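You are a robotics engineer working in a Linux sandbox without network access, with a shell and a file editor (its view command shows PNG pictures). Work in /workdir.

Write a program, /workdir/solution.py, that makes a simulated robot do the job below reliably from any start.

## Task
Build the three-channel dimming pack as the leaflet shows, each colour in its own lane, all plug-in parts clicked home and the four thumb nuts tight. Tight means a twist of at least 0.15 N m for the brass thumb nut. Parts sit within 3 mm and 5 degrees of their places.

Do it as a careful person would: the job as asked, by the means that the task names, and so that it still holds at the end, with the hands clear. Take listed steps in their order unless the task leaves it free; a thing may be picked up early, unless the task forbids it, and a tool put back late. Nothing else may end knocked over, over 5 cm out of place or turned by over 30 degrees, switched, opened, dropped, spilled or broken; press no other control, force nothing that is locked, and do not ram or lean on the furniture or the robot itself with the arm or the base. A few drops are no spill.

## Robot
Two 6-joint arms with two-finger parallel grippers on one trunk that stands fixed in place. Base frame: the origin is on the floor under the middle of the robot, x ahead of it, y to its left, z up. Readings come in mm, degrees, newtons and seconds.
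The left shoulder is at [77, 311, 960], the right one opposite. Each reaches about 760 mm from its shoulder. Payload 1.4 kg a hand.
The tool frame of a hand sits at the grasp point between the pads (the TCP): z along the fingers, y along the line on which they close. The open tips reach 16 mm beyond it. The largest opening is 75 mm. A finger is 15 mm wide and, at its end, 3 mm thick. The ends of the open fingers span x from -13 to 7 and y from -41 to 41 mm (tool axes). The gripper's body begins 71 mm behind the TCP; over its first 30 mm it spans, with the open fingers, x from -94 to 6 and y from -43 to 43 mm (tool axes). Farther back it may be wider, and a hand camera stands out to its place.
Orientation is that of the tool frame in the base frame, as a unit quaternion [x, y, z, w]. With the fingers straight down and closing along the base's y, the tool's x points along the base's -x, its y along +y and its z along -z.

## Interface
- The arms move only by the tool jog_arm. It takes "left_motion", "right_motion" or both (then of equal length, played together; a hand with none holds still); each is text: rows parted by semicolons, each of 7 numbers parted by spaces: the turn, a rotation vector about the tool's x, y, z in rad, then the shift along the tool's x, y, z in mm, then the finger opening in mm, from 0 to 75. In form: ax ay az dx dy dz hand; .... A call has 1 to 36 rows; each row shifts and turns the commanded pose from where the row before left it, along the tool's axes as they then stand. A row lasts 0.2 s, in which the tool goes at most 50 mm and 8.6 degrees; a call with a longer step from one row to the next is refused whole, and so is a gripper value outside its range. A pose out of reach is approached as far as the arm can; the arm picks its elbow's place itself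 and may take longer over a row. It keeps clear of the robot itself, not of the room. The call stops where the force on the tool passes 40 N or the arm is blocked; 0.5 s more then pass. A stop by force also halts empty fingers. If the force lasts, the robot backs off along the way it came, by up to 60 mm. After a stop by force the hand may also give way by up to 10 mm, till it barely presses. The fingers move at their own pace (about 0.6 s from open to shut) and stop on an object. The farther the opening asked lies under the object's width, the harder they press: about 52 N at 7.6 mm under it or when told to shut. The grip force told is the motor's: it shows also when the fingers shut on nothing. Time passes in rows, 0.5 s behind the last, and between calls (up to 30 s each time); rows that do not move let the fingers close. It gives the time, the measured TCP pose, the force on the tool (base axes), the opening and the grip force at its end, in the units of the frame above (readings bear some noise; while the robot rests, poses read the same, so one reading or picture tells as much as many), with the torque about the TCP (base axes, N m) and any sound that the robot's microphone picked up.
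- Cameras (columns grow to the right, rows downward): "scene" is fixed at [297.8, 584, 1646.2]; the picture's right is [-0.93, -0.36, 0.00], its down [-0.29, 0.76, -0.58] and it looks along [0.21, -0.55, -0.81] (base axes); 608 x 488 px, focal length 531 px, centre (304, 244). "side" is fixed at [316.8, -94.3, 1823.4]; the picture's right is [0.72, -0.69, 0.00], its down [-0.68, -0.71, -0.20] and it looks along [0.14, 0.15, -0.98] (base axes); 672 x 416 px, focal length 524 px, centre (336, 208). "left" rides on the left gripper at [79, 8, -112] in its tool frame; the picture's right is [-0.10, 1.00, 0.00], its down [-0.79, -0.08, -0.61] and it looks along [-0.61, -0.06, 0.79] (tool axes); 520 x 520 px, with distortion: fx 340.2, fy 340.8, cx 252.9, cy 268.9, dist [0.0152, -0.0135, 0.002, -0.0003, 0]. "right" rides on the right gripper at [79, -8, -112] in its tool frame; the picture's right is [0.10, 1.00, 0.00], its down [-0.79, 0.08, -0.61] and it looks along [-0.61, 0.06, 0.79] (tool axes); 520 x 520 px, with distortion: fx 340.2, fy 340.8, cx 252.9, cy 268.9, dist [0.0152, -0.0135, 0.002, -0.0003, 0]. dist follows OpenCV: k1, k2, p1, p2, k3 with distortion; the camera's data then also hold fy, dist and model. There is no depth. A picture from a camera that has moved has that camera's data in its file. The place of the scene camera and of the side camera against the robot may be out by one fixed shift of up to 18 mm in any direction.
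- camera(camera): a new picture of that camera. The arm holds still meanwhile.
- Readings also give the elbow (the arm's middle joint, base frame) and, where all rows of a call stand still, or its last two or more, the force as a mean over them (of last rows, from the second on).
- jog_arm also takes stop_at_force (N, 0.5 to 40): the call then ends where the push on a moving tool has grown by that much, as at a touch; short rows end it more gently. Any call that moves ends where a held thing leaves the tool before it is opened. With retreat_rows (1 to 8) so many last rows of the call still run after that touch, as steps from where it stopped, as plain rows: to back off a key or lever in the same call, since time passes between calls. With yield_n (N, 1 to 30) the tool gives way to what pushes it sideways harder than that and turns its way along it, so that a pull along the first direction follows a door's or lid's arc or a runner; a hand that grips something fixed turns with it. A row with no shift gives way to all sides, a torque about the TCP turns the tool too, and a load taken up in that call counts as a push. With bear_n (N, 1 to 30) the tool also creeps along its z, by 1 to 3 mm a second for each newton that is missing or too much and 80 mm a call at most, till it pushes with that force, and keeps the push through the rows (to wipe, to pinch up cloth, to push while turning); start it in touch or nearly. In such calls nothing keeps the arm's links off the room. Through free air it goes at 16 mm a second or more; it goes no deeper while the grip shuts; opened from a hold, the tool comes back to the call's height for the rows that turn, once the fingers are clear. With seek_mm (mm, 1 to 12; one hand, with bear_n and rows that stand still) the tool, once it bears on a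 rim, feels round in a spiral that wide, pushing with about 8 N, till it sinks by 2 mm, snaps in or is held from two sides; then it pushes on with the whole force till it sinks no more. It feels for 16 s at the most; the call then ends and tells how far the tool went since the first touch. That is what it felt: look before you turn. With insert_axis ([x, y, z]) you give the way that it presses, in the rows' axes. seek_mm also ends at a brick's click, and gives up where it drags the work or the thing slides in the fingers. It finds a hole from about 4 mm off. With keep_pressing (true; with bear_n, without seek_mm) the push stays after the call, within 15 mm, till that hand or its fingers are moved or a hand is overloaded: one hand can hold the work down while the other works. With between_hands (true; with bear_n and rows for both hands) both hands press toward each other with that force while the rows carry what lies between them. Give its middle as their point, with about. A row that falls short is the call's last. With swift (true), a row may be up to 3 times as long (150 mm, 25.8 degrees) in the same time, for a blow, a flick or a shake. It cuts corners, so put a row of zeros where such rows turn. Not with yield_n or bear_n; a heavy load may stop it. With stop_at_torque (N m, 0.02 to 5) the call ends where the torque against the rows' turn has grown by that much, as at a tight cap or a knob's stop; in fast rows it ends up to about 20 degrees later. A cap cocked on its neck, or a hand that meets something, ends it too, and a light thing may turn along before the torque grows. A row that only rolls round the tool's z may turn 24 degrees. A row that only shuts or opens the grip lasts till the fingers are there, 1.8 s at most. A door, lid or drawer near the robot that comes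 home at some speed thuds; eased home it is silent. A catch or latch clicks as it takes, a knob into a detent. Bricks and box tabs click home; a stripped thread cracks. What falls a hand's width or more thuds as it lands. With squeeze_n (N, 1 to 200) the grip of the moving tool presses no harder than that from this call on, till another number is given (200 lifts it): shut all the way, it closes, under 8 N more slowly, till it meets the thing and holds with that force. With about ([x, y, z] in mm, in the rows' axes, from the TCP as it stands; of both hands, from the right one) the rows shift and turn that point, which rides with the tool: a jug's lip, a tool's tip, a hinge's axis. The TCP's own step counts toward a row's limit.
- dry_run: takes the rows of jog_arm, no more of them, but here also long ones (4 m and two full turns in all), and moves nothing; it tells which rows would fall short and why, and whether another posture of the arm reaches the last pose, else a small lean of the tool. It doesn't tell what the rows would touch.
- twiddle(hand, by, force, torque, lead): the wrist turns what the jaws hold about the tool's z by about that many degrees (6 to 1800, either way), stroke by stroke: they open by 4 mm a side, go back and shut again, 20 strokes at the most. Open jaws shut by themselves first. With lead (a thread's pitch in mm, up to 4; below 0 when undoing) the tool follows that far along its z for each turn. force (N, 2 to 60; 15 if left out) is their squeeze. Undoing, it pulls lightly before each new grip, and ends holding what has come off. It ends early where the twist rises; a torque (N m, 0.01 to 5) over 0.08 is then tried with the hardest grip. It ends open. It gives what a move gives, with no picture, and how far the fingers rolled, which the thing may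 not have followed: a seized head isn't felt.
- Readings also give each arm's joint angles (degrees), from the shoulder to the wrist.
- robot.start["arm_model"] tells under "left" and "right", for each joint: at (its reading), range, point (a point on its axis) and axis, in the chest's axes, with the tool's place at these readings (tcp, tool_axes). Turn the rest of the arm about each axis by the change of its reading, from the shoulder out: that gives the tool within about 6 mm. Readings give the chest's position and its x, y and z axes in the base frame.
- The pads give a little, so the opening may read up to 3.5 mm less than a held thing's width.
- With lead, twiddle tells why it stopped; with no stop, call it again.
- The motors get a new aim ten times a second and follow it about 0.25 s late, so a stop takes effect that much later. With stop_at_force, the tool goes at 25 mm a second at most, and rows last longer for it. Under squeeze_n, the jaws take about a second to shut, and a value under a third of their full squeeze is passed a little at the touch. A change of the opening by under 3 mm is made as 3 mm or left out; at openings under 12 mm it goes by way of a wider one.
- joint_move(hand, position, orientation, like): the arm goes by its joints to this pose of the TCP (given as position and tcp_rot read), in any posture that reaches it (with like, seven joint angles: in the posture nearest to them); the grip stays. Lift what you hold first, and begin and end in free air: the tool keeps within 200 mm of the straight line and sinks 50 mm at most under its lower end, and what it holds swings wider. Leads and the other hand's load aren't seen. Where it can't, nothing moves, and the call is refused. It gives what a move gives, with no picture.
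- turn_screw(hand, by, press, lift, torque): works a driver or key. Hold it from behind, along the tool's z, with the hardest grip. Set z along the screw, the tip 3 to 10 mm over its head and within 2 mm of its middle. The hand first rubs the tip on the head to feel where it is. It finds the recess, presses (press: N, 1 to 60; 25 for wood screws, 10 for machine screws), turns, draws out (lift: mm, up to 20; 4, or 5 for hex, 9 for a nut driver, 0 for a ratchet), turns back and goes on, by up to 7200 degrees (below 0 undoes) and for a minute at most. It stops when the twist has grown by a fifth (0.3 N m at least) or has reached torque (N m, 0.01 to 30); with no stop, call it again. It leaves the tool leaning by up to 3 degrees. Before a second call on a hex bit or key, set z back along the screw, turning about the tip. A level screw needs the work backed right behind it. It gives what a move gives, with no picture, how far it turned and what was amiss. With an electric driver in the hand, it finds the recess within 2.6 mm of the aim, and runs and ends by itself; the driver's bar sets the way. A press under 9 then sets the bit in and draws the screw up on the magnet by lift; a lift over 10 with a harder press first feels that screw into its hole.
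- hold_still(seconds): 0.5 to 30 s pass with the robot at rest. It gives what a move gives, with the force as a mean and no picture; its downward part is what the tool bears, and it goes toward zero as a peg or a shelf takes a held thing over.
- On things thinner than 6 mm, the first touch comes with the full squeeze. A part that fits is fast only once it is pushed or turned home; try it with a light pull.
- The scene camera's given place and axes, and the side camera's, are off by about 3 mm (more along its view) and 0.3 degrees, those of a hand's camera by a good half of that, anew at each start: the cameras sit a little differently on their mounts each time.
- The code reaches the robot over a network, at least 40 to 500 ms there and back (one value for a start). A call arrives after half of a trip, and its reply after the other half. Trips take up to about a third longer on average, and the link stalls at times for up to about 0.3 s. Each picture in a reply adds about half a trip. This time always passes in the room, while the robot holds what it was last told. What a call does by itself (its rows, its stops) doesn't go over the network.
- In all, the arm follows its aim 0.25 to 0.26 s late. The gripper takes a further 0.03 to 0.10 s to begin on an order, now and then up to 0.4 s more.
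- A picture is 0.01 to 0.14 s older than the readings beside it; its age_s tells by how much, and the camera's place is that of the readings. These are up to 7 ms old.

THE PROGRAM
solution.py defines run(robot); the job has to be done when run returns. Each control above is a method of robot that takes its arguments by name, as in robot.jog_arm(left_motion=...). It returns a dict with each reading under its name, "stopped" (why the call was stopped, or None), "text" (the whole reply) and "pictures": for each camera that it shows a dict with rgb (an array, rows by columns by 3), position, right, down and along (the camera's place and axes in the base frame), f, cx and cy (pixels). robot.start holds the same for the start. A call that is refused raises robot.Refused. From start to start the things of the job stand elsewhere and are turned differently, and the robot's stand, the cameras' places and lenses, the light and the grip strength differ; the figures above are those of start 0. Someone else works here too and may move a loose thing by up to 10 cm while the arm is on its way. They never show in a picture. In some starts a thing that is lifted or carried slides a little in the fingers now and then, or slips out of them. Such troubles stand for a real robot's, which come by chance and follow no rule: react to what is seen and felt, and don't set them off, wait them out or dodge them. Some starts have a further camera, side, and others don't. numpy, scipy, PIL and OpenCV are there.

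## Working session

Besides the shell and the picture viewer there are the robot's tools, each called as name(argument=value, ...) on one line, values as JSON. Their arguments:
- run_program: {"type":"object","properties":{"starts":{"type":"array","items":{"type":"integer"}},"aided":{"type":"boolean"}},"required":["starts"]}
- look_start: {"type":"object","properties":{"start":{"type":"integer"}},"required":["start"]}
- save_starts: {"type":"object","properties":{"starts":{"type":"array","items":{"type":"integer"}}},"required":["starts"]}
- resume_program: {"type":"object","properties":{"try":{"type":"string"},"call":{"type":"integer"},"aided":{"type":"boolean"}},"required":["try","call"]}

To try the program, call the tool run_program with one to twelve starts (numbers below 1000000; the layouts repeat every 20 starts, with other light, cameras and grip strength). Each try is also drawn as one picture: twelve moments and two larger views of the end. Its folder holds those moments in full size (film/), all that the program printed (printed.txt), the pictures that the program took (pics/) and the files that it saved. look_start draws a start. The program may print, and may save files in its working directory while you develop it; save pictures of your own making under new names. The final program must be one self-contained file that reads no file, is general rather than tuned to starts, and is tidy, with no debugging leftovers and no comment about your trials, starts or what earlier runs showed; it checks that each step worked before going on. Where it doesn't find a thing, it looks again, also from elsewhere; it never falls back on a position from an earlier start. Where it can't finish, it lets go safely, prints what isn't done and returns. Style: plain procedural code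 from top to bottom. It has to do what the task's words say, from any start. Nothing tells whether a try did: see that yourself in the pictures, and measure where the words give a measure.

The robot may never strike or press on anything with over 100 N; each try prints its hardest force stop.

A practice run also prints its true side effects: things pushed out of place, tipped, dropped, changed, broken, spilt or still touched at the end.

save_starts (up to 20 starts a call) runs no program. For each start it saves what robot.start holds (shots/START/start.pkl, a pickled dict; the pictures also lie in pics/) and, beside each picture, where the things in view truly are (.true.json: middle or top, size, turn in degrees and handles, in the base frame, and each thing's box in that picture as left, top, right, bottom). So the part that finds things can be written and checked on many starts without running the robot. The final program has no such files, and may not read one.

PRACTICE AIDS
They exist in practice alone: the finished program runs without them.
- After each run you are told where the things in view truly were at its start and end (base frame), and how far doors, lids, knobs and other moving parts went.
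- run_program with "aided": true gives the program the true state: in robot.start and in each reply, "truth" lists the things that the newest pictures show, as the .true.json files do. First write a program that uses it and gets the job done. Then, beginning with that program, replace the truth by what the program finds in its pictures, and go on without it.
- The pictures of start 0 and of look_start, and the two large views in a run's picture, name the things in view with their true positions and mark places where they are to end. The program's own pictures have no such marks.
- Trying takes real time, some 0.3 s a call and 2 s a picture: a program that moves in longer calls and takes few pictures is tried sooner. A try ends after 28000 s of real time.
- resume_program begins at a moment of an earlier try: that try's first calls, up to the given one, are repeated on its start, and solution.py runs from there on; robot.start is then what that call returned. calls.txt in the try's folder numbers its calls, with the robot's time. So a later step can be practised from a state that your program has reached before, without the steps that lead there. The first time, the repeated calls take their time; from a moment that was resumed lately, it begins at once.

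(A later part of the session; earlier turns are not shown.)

```bash
cd /workdir && cat src/65_find.py src/68_stock.py
```

```text
# ---------------------------------------------------------------------------------------------------- recognising parts

HIDDEN = 9
OUTWARD = circle(1, 0, count=16)[:, :2]
LIES = np.array([about(2, yaw * DEG) @ Rotation.align_vectors([UP], [unit(np.array(up, float))])[0].as_matrix()
                 for up in itertools.product((0, 1), (0, 1), (1, 0, -1)) if any(up) for yaw in range(0, 360, 30)])


def colour_labels(view):
    """For each pixel 1 + the index of its colour, 0 for mat and wood, or HIDDEN where the hand is."""
    if 'labels' not in view:
        red, green, blue = np.moveaxis(view['image'] / np.float32(state[view['hand']]['grey']) + .025, -1, 0)
        warm, cool = np.log(red / green), np.log(blue / green)
        pale = (cool - warm < -.2) & (green > .3) | (green > 1.27)
        masks = dict(white=(cool > -.38) & (np.abs(warm - .11) < .14) & pale,
                     yellow=(cool < np.maximum(-.3 - 1.25 * warm, -.85)) & (warm > -.15), blue=cool > .2,
                     red=warm > .25 - .8 * np.minimum(cool, 0), green=(warm < -.2) & (cool < .08))
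        view['labels'] = np.zeros(warm.shape, np.uint8)
        for colour, mask in masks.items():
            mask = cv2.medianBlur(np.uint8(mask), 3)
            for way, size in ((cv2.MORPH_OPEN, 5 if colour == 'white' else 3), (cv2.MORPH_CLOSE, 3)):
                mask = cv2.morphologyEx(mask, way, np.ones((size, size)))
            view['labels'][mask > 0] = 1 + COLOURS.index(colour)
        paint_out(view, view['labels'], [(gripper_shape(round(view['gap']))['solids'], view['tool'])], 3)
    return view['labels']


def paint_out(view, labels, things, margin):
    """Marks the (solids, pose) things, and so many pixels round them, as hidden."""
    for solids, pose in things:
        for points in solids:
            points = carry(pose, points)
            if ((points - view['camera'][:3, 3]) @ view['camera'][:3, 2]).min() > 5:
                outline = cv2.convexHull(np.clip(project(view, points), -3000, 3000).round().astype(np.int32))
                cv2.fillConvexPoly(labels, outline, HIDDEN)
                cv2.polylines(labels, [outline], True, HIDDEN, 2 * margin + 1)
    return labels


def labels_at(view, labels, points):
    pixels = project(view, points).round().astype(int)
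    inside = ((pixels > 1) & (pixels < np.array(labels.shape[::-1]) - 2)).all(-1)
    return np.where(inside, labels[pixels[..., 1] * inside, pixels[..., 0] * inside], HIDDEN)


def outline_map(view, colour, others):
    """Signed distance to the outline of a colour's patches, its slopes, and where something else may hide it."""
    labels = paint_out(view, colour_labels(view).copy(), others, 0)
    own = np.uint8(labels == 1 + COLOURS.index(colour))
    hidden = cv2.dilate(np.uint8((labels > 0) & (own == 0)), np.ones((5, 5)))
    hidden[[0, 1, -2, -1]] = hidden[:, [0, 1, -2, -1]] = 1
    for outline in cv2.findContours(own, cv2.RETR_CCOMP, cv2.CHAIN_APPROX_SIMPLE)[0]:
        if cv2.contourArea(outline) < 500:
            cv2.fillPoly(own, [outline], 1)
    outside, inside = (np.minimum(cv2.distanceTransform(mask, cv2.DIST_L2, 5), 99) for mask in (1 - own, own))
    distance = cv2.GaussianBlur(outside - inside + own - .5, (0, 0), 1)
    return np.dstack([distance, *np.gradient(distance)[::-1], np.float32(hidden)])


def outline_evidence(view, outlines, body, poses, shifts):
    """For points round the silhouette at each pose: how a step moves them, their distances and their weights."""
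    corners = carry(poses, body)
    tips = np.take_along_axis(corners, (project(view, corners) @ OUTWARD.T).argmax(1)[..., None], 1)
    points = np.concatenate([(tips * share + np.roll(tips, 1, 1) * (1 - share)) for share in (.2, .5, .8)], 1)
    lengths = np.tile(np.linalg.norm(tips - np.roll(tips, 1, 1), axis=-1) + 2, 3)
    local = carry(inverse(view['camera']), points + shifts[:, None])
    found = sample(outlines, project(view, points + shifts[:, None]))
    slopes, depths = found[..., 1:3], local[..., 2:]
    pull = np.concatenate([slopes, -(slopes * local[..., :2]).sum(-1, keepdims=True) / depths], -1)
    pull = pull * view['focal'][0] / depths @ view['camera'][:3, :3].T
    moves = np.concatenate([pull, np.cross(points - poses[:, None, :3, 3], pull)], -1)
    return moves, found[..., 0], (found[..., 3] < .5) * lengths / lengths.sum(1, keepdims=True)


def fit_outlines(views, maps, body, poses, prior):
    """Slides many poses of a convex body onto the outlines. Gives poses, each view's shifts and misfits, best first."""
    start, shifts = poses, np.zeros((len(poses), len(views), 3))
    firmness = np.diag(np.r_[np.zeros(6), np.full(3 * len(views), VIEW_SHIFT ** -2 if len(views) > 1 else 1e4)])
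    firmness[:6, :6] = np.linalg.inv(prior)
    for stage, blur in enumerate((16, 12, 9, 7, 5, 4, 3, 3, 2.5, 2, 2, 1.5, 1.5, 1.5)):
        found = [outline_evidence(view, maps[k], body, poses, shifts[:, k]) for k, view in enumerate(views)]
        moves = np.concatenate([np.concatenate([move, np.kron(np.arange(len(views)) == k, move[..., :3])], -1)
                                for k, (move, *_) in enumerate(found)], 1)
        errors, seen = (np.concatenate([entry[column] for entry in found], 1) for column in (1, 2))
        nearness = 1 / (1 + (errors / blur) ** 2)
        misfit = .5 + (seen * (.5 - nearness)).sum(1) / len(views) + .004 * (shifts ** 2).sum(-1).mean(1)
        weighted = np.swapaxes(moves * (40 * seen * nearness ** 2 / blur ** 2)[..., None], 1, 2)
        home = np.hstack([step_between(poses, start), -shifts.reshape(len(poses), -1)])
        damping = np.diag(np.r_[np.zeros(3), np.full(3, 1e4 if stage < 2 else 4), np.zeros(3 * len(views))])
        wanted = (home @ firmness)[..., None] - weighted @ errors[..., None]
        steps = np.linalg.solve(weighted @ moves + firmness + damping, wanted)[..., 0]
        poses, shifts = nudged(poses, steps[:, :6]), shifts + steps[:, 6:].reshape(shifts.shape)
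        order = np.argsort(misfit)[:None if stage < 5 else 50]
        poses, shifts, start = poses[order], shifts[order], start[order]
    return poses, shifts, misfit[order]


def shifted(views, shifts):
    return [dict(view, camera=frame(-shift) @ view['camera'], tool=frame(-shift) @ view['tool'])
            for view, shift in zip(views, shifts)]


def common_shift(views, point, shifts):
    """The one shift that best stands for the views' own, which count only across their lines of sight."""
    sights = unit(np.array([view['camera'][:3, 3] for view in views]) - point)
    across = np.eye(3) - .97 * sights[:, :, None] * sights[:, None]
    return np.linalg.solve(across.sum(0), (across @ shifts[..., None]).sum(0))[:, 0]


def mark_evidence(views, name, pose, blockers):
    """From -1 to 1: whether the kind's marks show where the pose puts them. 0 where no view faces them."""
    votes, weights = [0.], [.15]
    for view, mark in itertools.product(views, KINDS[name]['marks']):
        spot = carry(pose, [mark])
        facing = unit(view['camera'][:3, 3] - spot[0]) @ pose[:3, 2] * np.sign(mark[2])
        if facing > .2 and in_sight(view, spot, blockers)[0]:
            face = [0, 0, np.clip(mark[2], -12 if name == 'dimmer' else -99, 12 if name == 'dimmer' else 99)]
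            around = face + circle(1, 0, count=12) * np.where(KINDS[name]['round'], 5.5, KINDS[name]['size'] / 2 - 2.5)
            plain = np.median(np.log(sample(view['image'], project(view, carry(pose, around))) + 8), 0)
            near = np.log(sample(view['image'], project(view, carry(pose, mark + circle(.8, 0, count=6)))) + 8)
            votes.append(np.clip((np.abs(near - plain).max() - .42) / .2, -1, 1))
            weights.append(min(facing, .5) ** 2 * 4)
    return float(np.dot(votes, weights) / sum(weights))


def boss_evidence(views, pose, blockers):
    """From -1 to 1: whether a level nut's top is as plain, or as broken by the boss, as the pose has it."""
    face, contrasts = pose[:3, 3] + np.vstack([circle(radius, 4.5, count=24) for radius in (6, 8, 10)]), []
    for view in views:
        seen = in_sight(view, face, blockers)
        if abs(pose[2, 2]) > .93 and seen.mean() > .6:
            shades = np.log(sample(view['image'], project(view, face))[seen].sum(-1) + 20)
            contrasts.append(np.ptp(np.percentile(shades, (8, 92))))
    return float(np.clip((.29 - min(contrasts, default=.29)) / .12, -1, 1) * np.sign(pose[2, 2]))


def ground_under(point):
    """Height of the mat or the table under a point."""
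    local = carry(inverse(state['station']), [point])[0, :2]
    on_mat = ((local > MAT[:, :2].min(0)) & (local < MAT[:, :2].max(0))).all()
    return BOARD_Z - (MAT_DROP if on_mat else TABLE_DROP)


def levelled(name, pose, within=math.pi / 2):
    """The pose with a face, or a round body's side, made level; None if it leans more than that."""
    up = pose[2, :3]
    if KINDS[name]['round'] and abs(up[2]) < .7:
        target = unit(up * [1, 1, 0])
    else:
        target = np.sign(up) * (np.arange(3) == np.abs(up).argmax())
    if up @ target <= math.cos(within):
        return None
    axis = np.cross(target, up)
    return pose @ frame(turn=rotation(unit(axis) * math.asin(np.linalg.norm(axis))))


def same_lie(name, first, second):
    alike = np.abs((first[:3, :3] * second[:3, :3]).sum(0)) > .94
    return first[:3, 2] @ second[:3, 2] > .94 and (KINDS[name]['round'] or alike.all()) and apart(first, second) < 6


def blockers_of(part=None):
    return [(CASE, state['case'])] + [(other['shape'], other['pose']) for other in state['parts'] if other is not part]


def blockers_near(point, part=None):
    return [(shape, pose) for shape, pose in blockers_of(part)
            if np.linalg.norm(pose[:3, 3] - point) < np.abs(shape['corners']).max() + 80]


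def rising_past(blockers, point):
    """The solids of the blockers that reach about as high as a point, with their poses."""
    return [([points for points in shape['solids'] if carry(pose, points)[:, 2].max() > point[2] - 5], pose)
            for shape, pose in blockers]


def identify(views, colour, point, names):
    """The likeliest part of that colour near the point, as a dict with its kind, pose and score."""
    views = sorted((view for view in views if labels_at(view, colour_labels(view), point) != HIDDEN),
                   key=lambda view: np.linalg.norm(view['camera'][:3, 3] - point))[:6]
    if len(views) < 2:
        return None
    others = blockers_near(point)
    maps = [outline_map(view, colour, rising_past(others, point)) for view in views]
    options = []
    for name in names:
        kept, fits = [], fit_outlines(views, maps, KINDS[name]['body'], frame(point, LIES), spread(10, 40))
        for pose, shifts, misfit in zip(*fits):
            if len(kept) < 8 and not any(same_lie(name, pose, other) for *_, other in kept):
                kept.append((misfit, name, shifts, pose))
        options += kept
    options.sort(key=lambda option: option[0])
    found = []
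    for misfit, name, shifts, pose in [option for option in options if option[0] < options[0][0] + .15][:8]:
        shape, level = KINDS[name]['shape'], levelled(name, pose, 12 * DEG)
        for start, lean in [(pose, 4)] + ([] if level is None else [(level, .3)]):
            fit = fit_edges(shifted(views, shifts), shape, start, spread(1, (lean, lean, 3)), others, (3, 2.5), 6)
            aligned = shifted(views, shifts + fit['shifts'])
            marks = mark_evidence(aligned, name, fit['pose'], others)
            if name == 'nut':
                marks += boss_evidence(aligned, fit['pose'], others)
            placed = frame(common_shift(views, point, shifts + fit['shifts'])) @ fit['pose']
            sunk = ground_under(placed[:3, 3]) - carry(placed, shape['corners'])[:, 2].min()
            resting = lean < 1 and -4 < sunk < 7
            placed = raised(placed, max(.5 * sunk * resting, sunk - 1))
            found.append(dict(kind=name, colour=colour, shape=shape, pose=placed, resting=resting,
                              #D marks=marks, misfit=misfit, match=fit['match'], sunk=sunk,
                              score=fit['match'] - misfit + .15 * marks + .06 * resting - .02 * max(sunk - 4, 0)))
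    best = max(found, key=lambda part: part['score'])
    rivals = [part for part in found if part['kind'] != best['kind'] or part['pose'][:3, 2] @ best['pose'][:3, 2] < .8]
    return dict(best, lead=best['score'] - max((part['score'] for part in rivals), default=-1))


def strange_spots(views, grid, known, open_floor=True):
    """Points of a grid, with their colours, where the views agree on something not yet known. Clearest first."""
    points = grid.reshape(-1, 3)
    votes = np.zeros((HIDDEN + 1, len(points)), np.float32)
    for view in views:
        labels = paint_out(view, colour_labels(view).copy(), known, 4)
        votes[labels_at(view, labels, points), np.arange(len(points))] += 1
    spots = []
    for index, colour in enumerate(COLOURS):
        share = open_floor * (votes[index + 1] / (votes[:HIDDEN].sum(0) + .7)).reshape(grid.shape[:3])
        share = cv2.GaussianBlur(share, (0, 0), .8).ravel() * bool(missing(colour))
        places, share = points[share > .42], share[share > .42]
        while len(places):
            middle = places[share.argmax()]
            for _ in range(4):
                near = np.linalg.norm(places - middle, axis=1) < (13 if colour == 'yellow' else 20)
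                middle = np.average(places[near], 0, (share[near] - .4) ** 2)
            spots.append((share.max() + near.sum() / 500, colour, middle))
            far = np.linalg.norm((places - middle)[:, :2], axis=1) > (17 if colour == 'yellow' else 25)
            rest = far & (share < share.max())
            places, share = places[rest], share[rest]
    return [spot[1:] for spot in sorted(spots, key=lambda spot: -spot[0])]


def lattice(xs, ys, zs):
    return np.stack(np.meshgrid(np.arange(*xs, 4.), np.arange(*ys, 4.), zs, indexing='ij'), -1)


def spots_on_table(views):
    grid = lattice((-244, 230), (-500, 500), np.array([5, 16, 25, 34]) - TABLE_DROP)
    open_floor = (grid[..., 0] < 132) | (np.abs(grid[..., 1] + 10) > 255) & (grid[..., 1] < 430)
    known = [([block(136, 236, -MAT_DROP, RIM)], state['case'])] + obstacles()[3:]
    return strange_spots(views, carry(state['station'], grid), known, open_floor)


def spots_in_case(views):
    heights = np.array([8, 16]) + RIM + 3 if fitted_at(PLATE_SEAT) else np.array([7, 15, 23, 31, 39])
    grid = carry(state['case'], lattice((-68, 69), (-116, 117), heights))
    return strange_spots(views, grid, rising_past(blockers_of(), grid[0, 0, 0]))


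# ---------------------------------------------------------------------------------------------------- keeping stock

QUANTITIES = dict(outlet=3, fuse=3, dimmer=1, nut=4, lens=1, knob=1)


def parts_of(name, colour=None):
    return [part for part in state['parts'] if part['kind'] == name and colour in (None, part['colour'])]


def loose(parts):
    return [part for part in parts if not part.get('fitted')]


def fitted_at(seat):
    """The part that has been fitted at a seat of the case, or None."""
    place = state['case'] @ seat
    return next((part for part in state['parts'] if part.get('fitted') and apart(part['pose'], place) < 3), None)


def forget(part):
    state['parts'] = [other for other in state['parts'] if other is not part]


def kinds_in(colour):
    return [name for name in KINDS if colour in KINDS[name]['colours']]


def missing(colour):
    """The kinds of which a part of this colour has not been found."""
    return [name for name in kinds_in(colour) if len(parts_of(name, colour)) < QUANTITIES[name]]


def forget_the_moved(views):
    """Forgets the loose parts whose places show empty in more than one close view."""
    for part in loose(state['parts']):
        close = [view for view in views if apart(view['camera'], part['pose']) < 380]
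        if part['kind'] in KINDS and close:
            points, others = carry(part['pose'], .5 * KINDS[part['kind']]['body']), blockers_of(part)
            seen = np.concatenate([labels_at(view, colour_labels(view), points)[in_sight(view, points, others)]
                                   for view in close])
            if (seen != HIDDEN).sum() > max(1.6 * len(points), 12 * (seen == 1 + COLOURS.index(part['colour'])).sum()):
                #D log('  GONE',brief(part))
                forget(part)


def nearer_hand(point):
    return min(HANDS, key=lambda hand: np.linalg.norm(SHOULDER[hand] - point))


def close_views(hand, point, angles=((-55, 40), (0, 10), (55, 40)), distance=195):
    take_turn(hand)
    heading = bearing(hand, point)
    views = [look_at(hand, point, heading + turn * DEG, slant * DEG, distance) for turn, slant in angles]
    return [view for view in views if view]


def examine(colour, point, names):
    """Identifies a part from close by, with more views of its top where it could lie either way."""
    hand = nearer_hand(point)
    views = close_views(hand, point)
    forget_the_moved(views)
    part = identify(views, colour, point, names)
    for turn in (0, 180, 90, 270):
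        if not part or part['score'] < -.15 or part['lead'] > .1 and part['score'] > .3:
            break
        top = part['pose'][:3, 2]
        view = look_at(hand, part['pose'][:3, 3], math.atan2(-top[1], -top[0]) + turn * DEG, 55 * DEG, 195)
        views += [view] if view else []
        part = identify(views, colour, part['pose'][:3, 3], names) or part
    #D log('  examined',part and brief(part),len(views),'views')
    return dict(part, examined=True) if part and part['score'] > 0 else None


def look_closely(part):
    """What a close look makes of a part that is only roughly known; None if nothing is there."""
    if part.get('examined'):
        return part
    forget(part)
    colour = part['colour']
    names = [name for name in kinds_in(colour) if name in missing(colour) or loose(parts_of(name, colour))]
    found = examine(colour, part['pose'][:3, 3], [part['kind']] if part.get('staged') else names)
    if found and found['kind'] not in missing(colour):
        surplus = loose(parts_of(found['kind'], colour))
        forget(min(surplus, key=lambda other: (other.get('examined', False), other['score'])))
    if found:
        state['parts'].append(dict(part, **found))
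        return state['parts'][-1]


def take_stock(views, spots):
    """Adds the parts that are not known yet and lie at one of the spots."""
    for closely in (False, True):
        for colour, point in spots(views)[:12 if closely else 40]:
            taken = any(np.linalg.norm(part['pose'][:3, 3] - point) < 13 for part in state['parts'])
            names = missing(colour)
            if names and not taken:
                part = examine(colour, point, names) if closely else identify(views, colour, point, names)
                if part and (closely or part['score'] > .25 and (part['lead'] > .1 or part['kind'] != 'dimmer')):
                    state['parts'].append(part)
                    #D log('  found',brief(part))
        if not any(map(missing, COLOURS)):
            return


def guess_plate(view):
    """Poses that the plate may have, judged by its red and blue rings."""
    eye, rings, guesses = view['camera'][:3, 3], {'red': [], 'blue': []}, []
    for colour in rings:
        mask = np.uint8(colour_labels(view) == 1 + COLOURS.index(colour))
        for outline in cv2.findContours(mask, cv2.RETR_LIST, cv2.CHAIN_APPROX_NONE)[0]:
            points = on_level(view, outline[:, 0], BOARD_Z + 15)
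            radii = np.linalg.norm(points - points.mean(0), axis=1)
            if 13 < radii.mean() < 26 and radii.std() < 2.5:
                rings[colour].append(points.mean(0))
    for red, blue in itertools.product(*rings.values()):
        if 100 < np.linalg.norm(red - blue) < 155:
            middle = eye + ((red + blue) / 2 - eye) * 2 * LANES[0] / np.linalg.norm(red - blue)
            guesses.append(frame(middle, about(2, math.atan2(blue[0] - red[0], red[1] - blue[1]))) @ frame([35, 0, 0]))
    return guesses


def find_plate(views):
    fits = [fit_edges([view], PLATE, guess, prior, (), reaches, tries) for view in views for guess in guess_plate(view)
            for prior, reaches, tries in ((spread(4, 1), (10, 4, 2.5), 30), (spread(8, (6, 10, 2)), (24, 6, 2.5), 150))]
    fit = max(fits, key=lambda fit: fit['match'] * min(fit['count'] / 300, 1), default=None)
    if fit and fit['match'] > .5:
        state['parts'].append(dict(kind='plate', colour='black', shape=PLATE, pose=fit['pose'], resting=False))
        state['rack'] = state['rack'] or [carry(inverse(state['station']) @ fit['pose'], block(132, 232, -20, -3))]
        #D log('  found',brief(state['parts'][-1]),fit['match'],fit['count'])


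def survey(hand, spots):
    take_turn(hand)
    views = []
    for x, y, turn, slant in spots:
        point = carry(state['station'], [[x, y, -MAT_DROP]])[0]
        views.append(look_at(hand, point, bearing(hand, point) + turn * DEG, slant * DEG, 300))
    return [view for view in views if view]


def search():
    """Looks over the whole mat with both hands, and into the case if something is still missing then."""
    near, far = ((-165, -45, 25), (-165, 45, 25), (-70, 0, 5)), ((50, -35, 30), (50, 35, 30))
    views = survey('right', [(x, y, turn, slant) for y in (-330, -170) for x, turn, slant in near + far[:1]])
    views += survey('left', [(x, y, turn, slant) for y in (0, 170, 340) for x, turn, slant in near + far * (y > 0)])
    if not parts_of('plate'):
        find_plate(views)
    forget_the_moved(views)
    take_stock(views, spots_on_table)
    if state['counted'] and (any(map(missing, COLOURS)) or not parts_of('plate')):
        middle = state['case'][:3, 3]
        views = close_views(nearer_hand(middle), middle, ((-60, 25), (0, 5), (0, 35), (60, 25)), 290)
        if not parts_of('plate'):
            find_plate(views)
        take_stock(views, spots_in_case)
    state['counted'] = len(state['parts'])
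```

```bash
cd /workdir && cat src/70_grasp.py src/75_handle.py
```

```text
# ---------------------------------------------------------------------------------------------------- choosing grasps

PINCH = np.array([-1., 0., 8.])
PAD = np.array([[x, 0, z] for x in np.arange(-7.5, 6, 1.5) for z in np.arange(-9, 14, 1.5)])
HALF_TURN = frame(turn=about(2, np.array([0, math.pi])))
OPENING, APPROACH, NO = 9., 26., -1e3


def grasps_of(name):
    """Tool poses in a part's frame, with the widths gripped, a merit, and a family that tells axis and angle."""
    if ('grasps', name) not in state:
        size, is_round, found = KINDS[name]['size'], KINDS[name]['round'], []
        for axis in (1,) if is_round else (1, 0):
            half = np.array([3.5 if is_round else size[1 - axis] / 2, size[2] / 2])
            offsets = [(u, 0, v) for u in np.arange(-6, 7, 2) for v in np.arange(-4, 5) * max(half[1] / 4, 2)]
            angles = np.repeat(np.arange(-180, 180, 4), len(offsets))
            poses = frame(np.tile(offsets, (90, 1)), tool_turn(0., angles * DEG)) @ frame(-PINCH)
            pads = carry(poses, PAD)[..., ::2]
            touch = (np.abs(pads) < half - .7).all(-1)
            share = touch.sum(1) * 1.5 ** 2 / min(170, 4 * (half - .7).prod())
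            middle = (pads * touch[..., None]).sum(1) / np.maximum(touch.sum(1), 1)[:, None]
            merit = 2 * np.minimum(share, 1) - np.abs(middle) @ [.1, .03] - .4 * (size[axis] < 15)
            keep = share > .36
            found.append((frame(turn=about(2, (1 - axis) * math.pi / 2)) @ poses[keep], np.full(keep.sum(), size[axis]),
                          merit[keep], angles[keep] + 1000 * axis))
        state['grasps', name] = dict(zip(('poses', 'widths', 'merits', 'families'), map(np.concatenate, zip(*found))))
    return state['grasps', name]


def symmetries(name):
    return frame(turn=about(2, np.arange(0, 360, 12) * DEG)) if KINDS[name]['round'] else HALF_TURN


def room_at(poses, gaps, tops):
    """Clearance of the open hand at each pose, over a height map or else over level ground at height 0."""
    room = np.zeros(len(poses))
    for gap in np.unique(gaps):
        points = hand_points(gap)
        for chunk in np.array_split(np.flatnonzero(gaps == gap), 1 + len(poses) // 2000):
            if tops is None:
                room[chunk] = (poses[chunk, 2, :3] @ points.T).min(1) + poses[chunk, 2, 3]
            else:
                room[chunk] = clearance(tops, poses[chunk], points)
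    return room


def ease(hand, poses, gaps, tops, wanted=True):
    """How well the hand can take each pose: about 0 at best, NO where it can't. With no hand, reach isn't checked."""
    scores, gaps = np.full(poses.shape[:-2], NO), np.broadcast_to(gaps, poses.shape[:-2])
    able = (poses[..., 2, 2] < -.55) & (np.abs(poses[..., 2, 1]) < .8) & wanted
    slack = np.full(able.sum(), 99.)
    if hand:
        slack = np.minimum(joint_slack(hand, poses[able]), joint_slack(hand, raised(poses[able], APPROACH)))
    able[able], slack = slack > 2, slack[slack > 2]
    room = room_at(poses[able], gaps[able], tops)
    merit = -np.maximum(1 - slack / 12, 0) ** 2 - np.maximum(1 - room / 4, 0) - .8 * (1 + poses[able][:, 2, 2])
    scores[able] = np.where(room > 1.2, merit, NO)
    return scores


def ease_at_seat(hand, poses, gaps, tops, wanted):
    """The same where a part is fitted: there the camera should look from above, and the arm should be short."""
    tilt = np.arcsin(-poses[..., 2, 0].clip(-1, 1)) / DEG
    reach = np.linalg.norm(poses[..., :2, 3] - SHOULDER[hand][:2], axis=-1)
    drawback = np.maximum((tilt - 12) / 20, 0) ** 2 + np.maximum((reach - 400) / 160, 0) ** 2
    return ease(hand, poses, gaps, tops, wanted) - drawback


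def best_of_families(scores, families, count):
    """Indices of the best feasible grasps, one of each family, spread over the families."""
    order = np.argsort(-scores)
    order = order[scores[order] > NO / 2]
    order = order[np.sort(np.unique(families[order], return_index=True)[1])]
    if len(order) > count:
        order = order[np.sort(np.unique(families[order] // 16, return_index=True)[1])]
    return order[:count]


def grounded(name, turn):
    """The part with that turn, its lowest point at height 0."""
    return raised(frame(turn=turn), -(turn[..., 2, :] @ KINDS[name]['shape']['corners'].T).min(-1))


def setting_down(name, rest):
    """For each grasp: how well it sets the part down in a resting pose, and the tool's pose for that.

    Where the hand can't lean far enough, the part is let go a little tipped and falls the rest of the way.
    """
    grasps = grasps_of(name)
    axes = (rest @ grasps['poses'])[:, :3, 1]
    tips = np.array([0, 3, -3, 6, -6, 9, -9, 12, -12, 15, -15])[:, None] * DEG
    turns = rotation((tips[..., None] * axes).reshape(-1, 3)).reshape(len(tips), -1, 3, 3) @ rest[:3, :3]
    tools = raised(grounded(name, turns), .6) @ grasps['poses']
    scores = ease(None, tools, grasps['widths'] + OPENING, None, np.abs(axes[:, 2]) < .1) - (tips / (11 * DEG)) ** 2
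    return scores.max(0), np.take_along_axis(tools, scores.argmax(0)[None, :, None, None], 0)[0]


def free_places(part):
    """Frames on the mat, turned every way, with nothing close by."""
    spots = np.array([[x, y, -MAT_DROP] for x in np.arange(-170, 90, 26) for y in np.arange(-350, 350, 28)])
    spots = frame(carry(state['station'], spots))
    tops = height_map(obstacles([part]) + state['reserved'], 4)
    spots = spots[clearance(tops, spots, np.vstack([circle(radius, 1, count=16) for radius in (0, 14, 28)])) > 0]
    return (spots[:, None] @ frame(turn=about(2, np.arange(0, 360, 20) * DEG))).reshape(-1, 4, 4)


def plan_staging(part, now, rest, wanted, tops):
    """The best way to set the part down, in a resting pose, where a wanted grasp can take it up again."""
    grasps, places = grasps_of(part['kind']), free_places(part)
    gaps = grasps['widths'] + OPENING
    setting, tools = setting_down(part['kind'], rest)
    takes, puts = np.full(len(places), NO), []
    for hand in HANDS:
        for turned in rest @ HALF_TURN:
            poses = turned @ grasps['poses']
            scores = wanted[hand] + grasps['merits'] + ease(None, poses, gaps, None, wanted[hand] > NO / 2)
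            for k in best_of_families(scores, grasps['families'], 5):
                takes = np.maximum(takes, scores[k] + ease(hand, places @ poses[k], gaps[k], tops, takes < scores[k]))
    for hand in HANDS:
        scores = now[hand].max(0) + grasps['merits'] + setting
        for k in best_of_families(scores, grasps['families'], 6):
            total = scores[k] + takes + ease(hand, places @ tools[k], gaps[k], tops, takes > NO / 2)
            total -= apart(places, part['pose']) / 1500
            puts.append((total.max(), hand, k, places[total.argmax()]))
    score, hand, k, place = max(puts, key=lambda put: put[0], default=(NO,) * 4)
    if score < NO / 2:
        return None
    turned = symmetries(part['kind'])[now[hand][:, k].argmax()]
    return dict(score=score, hand=hand, turned=turned, grasp=grasps['poses'][k], width=grasps['widths'][k],
                release=place @ tools[k] @ inverse(grasps['poses'][k]), rest=place @ rest)


def sight_blocked(hand, poses, tops):
    """Whether something comes near the line from each grasp point to the camera of the hand that hovers over it."""
    eyes = (raised(poses, APPROACH - 15) @ camera_mount(hand))[..., :3, 3]
    sight = np.moveaxis(np.linspace(poses[..., :3, 3], eyes, 32)[4:], 0, -2)
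    return clearance(tops, np.eye(4), sight) < 0


def ways_to_take(name, pose, tops):
    """For each hand: how well each grasp takes the part up, for each of its symmetries.

    After a setback the scores are shuffled a little, so that another way gets its turn.
    """
    grasps, ways = grasps_of(name), {}
    poses = pose @ symmetries(name)[:, None] @ grasps['poses']
    whims = .3 * min(state['setbacks'], 3) * np.random.default_rng(state['setbacks']).normal(size=(2, 80))
    for hand, whim in zip(HANDS, whims):
        ways[hand] = ease(hand, poses, grasps['widths'] + OPENING, tops) + whim[(grasps['families'] + 180) // 20]
        able = ways[hand] > NO / 2
        ways[hand][able] -= 1.5 * sight_blocked(hand, poses[able], tops)
    return ways


def plan_on_side(part, now, tops):
    """A way to lay the part on a side from which it can be stood upright."""
    name = part['kind']
    uprighting = dict.fromkeys(HANDS, setting_down(name, grounded(name, np.eye(3)))[0])
    plans = [plan_staging(part, now, grounded(name, about(axis, side * math.pi / 2)), uprighting, tops)
             for axis in ((1,) if KINDS[name]['round'] else (0, 1)) for side in (-1, 1)]
    return max(filter(None, plans), key=lambda plan: plan['score'], default=None)


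def plan_aside(part):
    """A way to move a part to a free place, upright if that can be had.

    Where no grasp fits, the part is taken farther from the robot than its middle, or askew so that the closing
    fingers turn or right it.
    """
    name, tops = part['kind'], height_map(obstacles([part]))
    steep = grasps_of(name)['poses'][:, 2, 2] < -.99
    lies = [part['pose']] + ([] if part['resting'] else [levelled(name, part['pose'])])
    twists = (0,) if KINDS[name]['round'] else (0, 15, -15, 30, -30, 45, -45)
    turns = [nudged(lie, [0, 0, 0, 0, 0, twist * DEG]) for lie in lies for twist in twists]
    ways = [(shift + np.linalg.norm(step_between(part['pose'], turned)) * KINDS[name]['size'].max(), shift, turned)
            for shift in (0, 3, 6, 9) for turned in turns]
    for askew, shift, turned in sorted(ways, key=lambda way: way[0] + way[1]):
        now = ways_to_take(name, frame([shift, 0, 0]) @ turned, tops)
        if max(scores.max() for scores in now.values()) < NO / 2:
            continue
        plan = (plan_staging(part, now, grounded(name, np.eye(3)), dict.fromkeys(HANDS, np.where(steep, 0, NO)), tops)
                or plan_on_side(part, now, tops)
                or plan_staging(part, now, grounded(name, turned[:3, :3]), dict.fromkeys(HANDS, 0. * steep), tops))
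        if plan:
            held = turned @ plan['turned']
            return dict(plan, turned=inverse(part['pose']) @ held, grasp=frame(shift * held[0, :3]) @ plan['grasp'],
                        askew=round(askew, 1))


def plan_putting_away(hand):
    """A way to be rid of the held part: on a free place close by, or else where it came from."""
    part = state[hand]['held']
    plan = dict(hand=hand, grasp=inverse(part['grip']), release=part['pose'], rest=part['pose'])
    if part['kind'] in KINDS:
        lie = grounded(part['kind'], levelled(part['kind'], part['pose'])[:3, :3])
        rests, tops = free_places(part) @ lie, height_map(obstacles())
        for height in (.6, 4, 8):
            tools = raised(rests, height) @ plan['grasp']
            scores = ease(hand, tools, part['gap'] + OPENING, tops) - apart(rests, tool_pose(hand)) / 500
            if scores.max(initial=NO) > NO / 2:
                return dict(plan, release=raised(rests[scores.argmax()], height), rest=rests[scores.argmax()])
    return plan


def plan_move(part, seat):
    """How to bring a part to its seat, or a step nearer to it: a plan with a release pose is such a step."""
    name, grasps = part['kind'], grasps_of(part['kind'])
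    turns, tops = symmetries(name)[:, None], height_map(obstacles([part]))
    now = ways_to_take(name, part['pose'], tops)
    on_axis = (np.abs(grasps['families'] - 1008) <= 12) & (np.abs(carry(grasps['poses'], [PINCH])[:, 0, 0]) < 1)
    margin = (2, 3.5)[state['setbacks'] % 2] * (name in SOCKETS)
    seated, wanted = seat @ turns @ grasps['poses'], on_axis | (name != 'nut')
    there = {hand: ease_at_seat(hand, seated, grasps['widths'] + 5, tops + margin, wanted) for hand in HANDS}
    if name == 'nut':
        there = {hand: scores + np.minimum((scores > NO / 2).sum(0) - 13, 0) / 5 for hand, scores in there.items()}
    totals = {hand: now[hand].max(0) + there[hand].max(0) + grasps['merits'] for hand in HANDS}
    hand = max(HANDS, key=lambda hand: totals[hand].max())
    k = totals[hand].argmax()
    direct = dict(score=totals[hand][k], hand=hand, turned=turns[now[hand][:, k].argmax(), 0], grasp=grasps['poses'][k],
                  width=grasps['widths'][k], seat=seat @ turns[there[hand][:, k].argmax(), 0])
    ideal = max((there[hand] + grasps['merits']).max() for hand in HANDS)
    if direct['score'] > -1.5 and there[hand][:, k].max() + grasps['merits'][k] > ideal - .9:
        return direct
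    plan = plan_staging(part, now, grounded(name, np.eye(3)), {hand: there[hand].max(0) for hand in HANDS}, tops)
    if direct['score'] > -1.5 and not (plan and plan['score'] > 1 and not part.get('staged')):
        return direct
    plan = plan or plan_on_side(part, now, tops)
    return direct if direct['score'] > NO / 2 and (not plan or part.get('staged', 0) > 3) else plan


# ---------------------------------------------------------------------------------------------------- handling parts

RUN_UP, LIGHT_GRIP, FULL_GRIP = 18., 12, 200


def turned_spread(turn, covariance):
    """A covariance given in a frame's axes, in outer axes."""
    both = np.kron(np.eye(2), turn)
    return both @ covariance @ both.T


def refit(view, part, pose, *priors):
    """The pose at which one view shows a part, or None. Each further prior is looser, and has to fit clearly better."""
    if part['kind'] == 'plate':
        fit = fit_edges([view], PLATE, pose, priors[-1], (), (14, 5, 2.5), 40)
        #D log('    refit plate match %.2f n %d'%(fit['match'],fit['count']),step_between(pose,fit['pose'])/U6)
        return fit['pose'] if fit['match'] > .45 else None
    others = blockers_near(pose[:3, 3], part)
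    in_front = rising_past(others, pose[:3, 3]) if 'grip' not in part else []
    outlines, body, fits = [outline_map(view, part['colour'], in_front)], KINDS[part['kind']]['body'], []
    for rank, prior in enumerate(priors):
        guess = fit_outlines([view], outlines, body, pose[None], prior)[0][0]
        for fit in (fit_edges([view], part['shape'], pose, prior, others, (10, 4, 2.5), 24),
                    fit_edges([view], part['shape'], pose, prior, others, (4, 2.5), 1, guess)):
            misfit = fit_outlines([view], outlines, body, fit['pose'][None], spread(.01, .01))[2][0]
            fits.append(dict(fit, score=fit['match'] - misfit - .12 * rank))
    fit = max(fits, key=lambda fit: fit['score'])
    labels = labels_at(view, colour_labels(view), carry(fit['pose'], .6 * body))
    coloured = (labels == 1 + COLOURS.index(part['colour'])).sum() / max((labels != HIDDEN).sum(), 1)
    #D log('    refit',part['kind'],np.array([f['score'] for f in fits]),'match %.2f n %d col %.2f'%(fit['match'],fit['count'],coloured),step_between(pose,fit['pose'])/U6)
    return fit['pose'] if fit['match'] > np.interp(coloured, (.4, .6, 1), (.55, .35, .27)) else None


def along_sight(camera, pose, height):
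    """The shift along a camera's line of sight that raises a pose by so much."""
    sight = unit((pose - camera)[:3, 3])
    return height * sight / min(sight[2], -.4)


def check_grip(view, fresh=False):
    """Makes sure that the part is still held, and measures whether it has slid in the fingers.

    One view tells little about depth and lean, so unless the grip is fresh they count only together with a shift
    across the line of sight.
    """
    part, turn, doubt = state[view['hand']]['held'], view['tool'][:3, :3], .9 if fresh else .25
    if abs(view['gap'] - part['gap']) > 3:
        raise Trouble(f'the {part["kind"]} has slipped')
    steady = turned_spread(turn, spread(doubt, (.1, 2 * doubt, .1)))
    slid = turned_spread(turn, spread((1.5, doubt, 1.5), (.1, 6, .1))) + spread((0, 0, 3), 0)
    before = view['tool'] @ part['grip']
    pose = refit(view, part, before, steady, slid)
    if pose is not None:
        step, sight = step_between(before, pose), unit((before - view['camera'])[:3, 3])
        depth = step[:3] @ sight
        if np.linalg.norm(step[:3] - depth * sight) < max(1.5, .3 * abs(depth)):
            step[:3] -= (.5 if fresh else 1) * depth * sight
            step[3:] /= 1 if fresh else max(1, np.linalg.norm(step[3:]) / (1.5 * DEG))
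        part['grip'] = inverse(view['tool']) @ nudged(before, step)


def creep(hand, goal, within):
    """Goes straight to a goal close by, and settles there."""
    for _ in range(3):
        if apart(tool_pose(hand), goal) > 3:
            follow(hand, straight(hand, tool_pose(hand), goal), .3, learn=.7)
    settle(hand, goal, within)
    #D log('    creep',step_between(tool_pose(hand),goal)/U6)


def pick(part, plan):
    """Takes a part up from where it lies."""
    hand, hold = plan['hand'], plan['turned'] @ plan['grasp']
    take_turn(hand)
    askew = plan.get('askew', 0)
    travel(hand, raised(part['pose'] @ hold, APPROACH), min(plan['width'] + OPENING + askew, 75.))
    doubt = spread((3, 3, 1), (.5, .5, 3)) if part['resting'] else spread((3, 3, 1.5), (2, 2, 3))
    view = look(hand)
    pose = refit(view, part, part['pose'], doubt)
    forget(part)
    if pose is None and not sight_blocked(hand, part['pose'] @ hold, height_map(obstacles())):
        raise Trouble(f'the {part["kind"]} is no longer there')
    pose = part['pose'] if pose is None else pose
    if part['kind'] in KINDS and KINDS[part['kind']]['round']:
        pose = frame(along_sight(view['camera'], pose, -.8 * (pose - part['pose'])[2, 3])) @ pose
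    creep(hand, raised(pose @ hold, APPROACH), 1.5)
    creep(hand, pose @ hold, .8)
    gap = set_gap(hand, 0, squeeze_n=LIGHT_GRIP if askew else FULL_GRIP)
    #D log('    shut',gap,'for',plan['width'],reading(hand,'grasp_force'))
    if not -4.5 < gap - plan['width'] < 2.5 + askew:
        raise Trouble(f'the fingers missed the {part["kind"]}')
    landed = carry(inverse(pose @ hold), [tool_pose(hand)[:3, 3]])[0]
    part.update(pose=pose @ plan['turned'], grip=frame(-landed * [1, 0, 1]) @ inverse(plan['grasp']), gap=gap)
    state[hand]['held'] = part
    follow(hand, straight(hand, tool_pose(hand), raised(pose @ hold, APPROACH)), .3)
    check_grip(look(hand), fresh=True)


def let_go(hand, pose, opening):
    """Opens the fingers, notes where the part stays, and draws the hand up."""
    part = state[hand].pop('held')
    del part['grip']
    part['pose'] = pose
    state['parts'].append(part)
    set_gap(hand, reading(hand, 'finger_gap') + opening)
    follow(hand, straight(hand, tool_pose(hand), raised(tool_pose(hand), APPROACH)), .3)


def letting_go(plan):
    """The tool's pose for a release: by the grip as measured, or as planned where the arm can't follow that."""
    measured = plan['release'] @ inverse(state[plan['hand']]['held']['grip'])
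    return measured if joint_slack(plan['hand'], measured) > 0 else plan['release'] @ plan['grasp']


def set_down(plan):
    """Puts the held part on the mat, to be taken again in another way."""
    hand = plan['hand']
    part = state[hand]['held']
    travel(hand, raised(letting_go(plan), 14))
    check_grip(look(hand))
    creep(hand, raised(letting_go(plan), -1.2), 1.5)
    part.update(examined=False, staged=part.get('staged', 0) + 1, resting=True)
    let_go(hand, plan['rest'], OPENING + 3)


def deflection(hand, force, point, torque=(0, 0, 0)):
    """How far past their place the joints must be aimed to exert a force at a point, and a torque in N mm."""
    return arm_jacobian(hand, read_joints(hand), point).T @ np.r_[force, torque] / STIFFNESS * 1.07


def move_case(pose):
    """Notes that the case, with all that is fitted to it, stands elsewhere."""
    pose = case_pose([*pose[:2, 3], rotation_vector(pose[:3, :3])[2]])
    for part in state['parts']:
        if part.get('fitted'):
            part['pose'] = pose @ inverse(state['case']) @ part['pose']
    state['case'] = pose


def see_case(view):
    """The pose at which a view shows the case, going by the plate once that is on."""
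    held, plate = state[view['hand']].get('held'), fitted_at(PLATE_SEAT)
    blockers = blockers_of(plate)[1:] + ([(held['shape'], view['tool'] @ held['grip'])] if held else [])
    shape, place = (PLATE, PLATE_SEAT) if plate else (CASE, np.eye(4))
    for shift, reaches, tries in ((2.5, (10, 5, 3), 20), (8, (30, 8, 3), 150)):
        prior = spread((shift, shift, 2.5), (.4, .4, shift / 3))
        fit = fit_edges([view], shape, state['case'] @ place, prior, blockers, reaches, tries)
        #D log('    case match %.2f n %d'%(fit['match'],fit['count']),step_between(state['case']@place,fit['pose'])/U6)
        if fit['count'] > 60 and fit['match'] > .52 and abs((fit['pose'] - state['case'] @ place)[2, 3]) < 6.5:
            move_case(fit['pose'] @ inverse(place))
            return fit['pose'] @ inverse(place)
    raise Trouble('the case could not be made out')


def check_reach(hand, goal, bias):
    """Refuses a goal that the arm can't take with the grip that it has, or keeps missing."""
    if joint_slack(hand, goal) < -1 or np.linalg.norm(bias[:3]) > 14:
        raise Trouble(f'the {hand} arm cannot bring the {state[hand]["held"]["kind"]} to its seat')


def come_down(hand, goal, bias, depth=0.):
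    """Descends evenly on the goal, aimed off by a bias, and on past it by a depth."""
    check_reach(hand, goal, bias)
    joints = straight(hand, raised(nudged(goal, bias), RUN_UP), raised(nudged(goal, bias), -depth))
    top = readings_for(hand, raised(nudged(goal, bias), RUN_UP))
    lag = state[hand]['droop'] + FRICTION * np.clip((joints[-1] - top) / (.8 * DEG), -1, 1)
    run_up = paced(hand, [state[hand]['aim'], top + state[hand]['droop']], .4)
    if not play(hand, np.vstack([run_up, paced(hand, np.vstack([top, joints]) + lag, .13)])):
        raise Trouble(f'the {hand} arm was stopped: {state["reply"]["stopped"]}')


def sight_seat(hand, seat):
    """Where one view shows a seat, and the step from there to the held part."""
    view = look(hand)
    check_grip(view)
    seen = (state['case'] if state[hand]['held']['kind'] == 'plate' else see_case(view)) @ seat
    return seen, step_between(seen, view['tool'] @ state[hand]['held']['grip'])


def line_up(hand, seat, height):
    """Rehearses the descent on a seat, by views that show both part and seat.

    Gives the seat as these views place it, and the bias with which the tool has to be aimed.
    """
    part, seen, bias = state[hand]['held'], state['case'] @ seat, np.zeros(6)
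    check_reach(hand, raised(seen, height) @ inverse(part['grip']), bias)
    travel(hand, raised(seen, height + RUN_UP) @ inverse(part['grip']))
    for count in range(1, 6):
        goal = raised(seen, height + 3 * (count == 1)) @ inverse(part['grip'])
        come_down(hand, goal, bias)
        miss = step_between(tool_pose(hand), goal)
        bias += miss * (.9, .55, .45, .45, .45)[count - 1]
        seen = nudged(seen, step_between(seen, sight_seat(hand, seat)[0]) / min(count, 2))
        #D log('    line_up miss',miss/U6,'off',step_between(seen,tool_pose(hand)@part['grip'])/U6)
        if count > 1 and np.linalg.norm(miss[:2]) < 1.3:
            break
    return seen, bias
```

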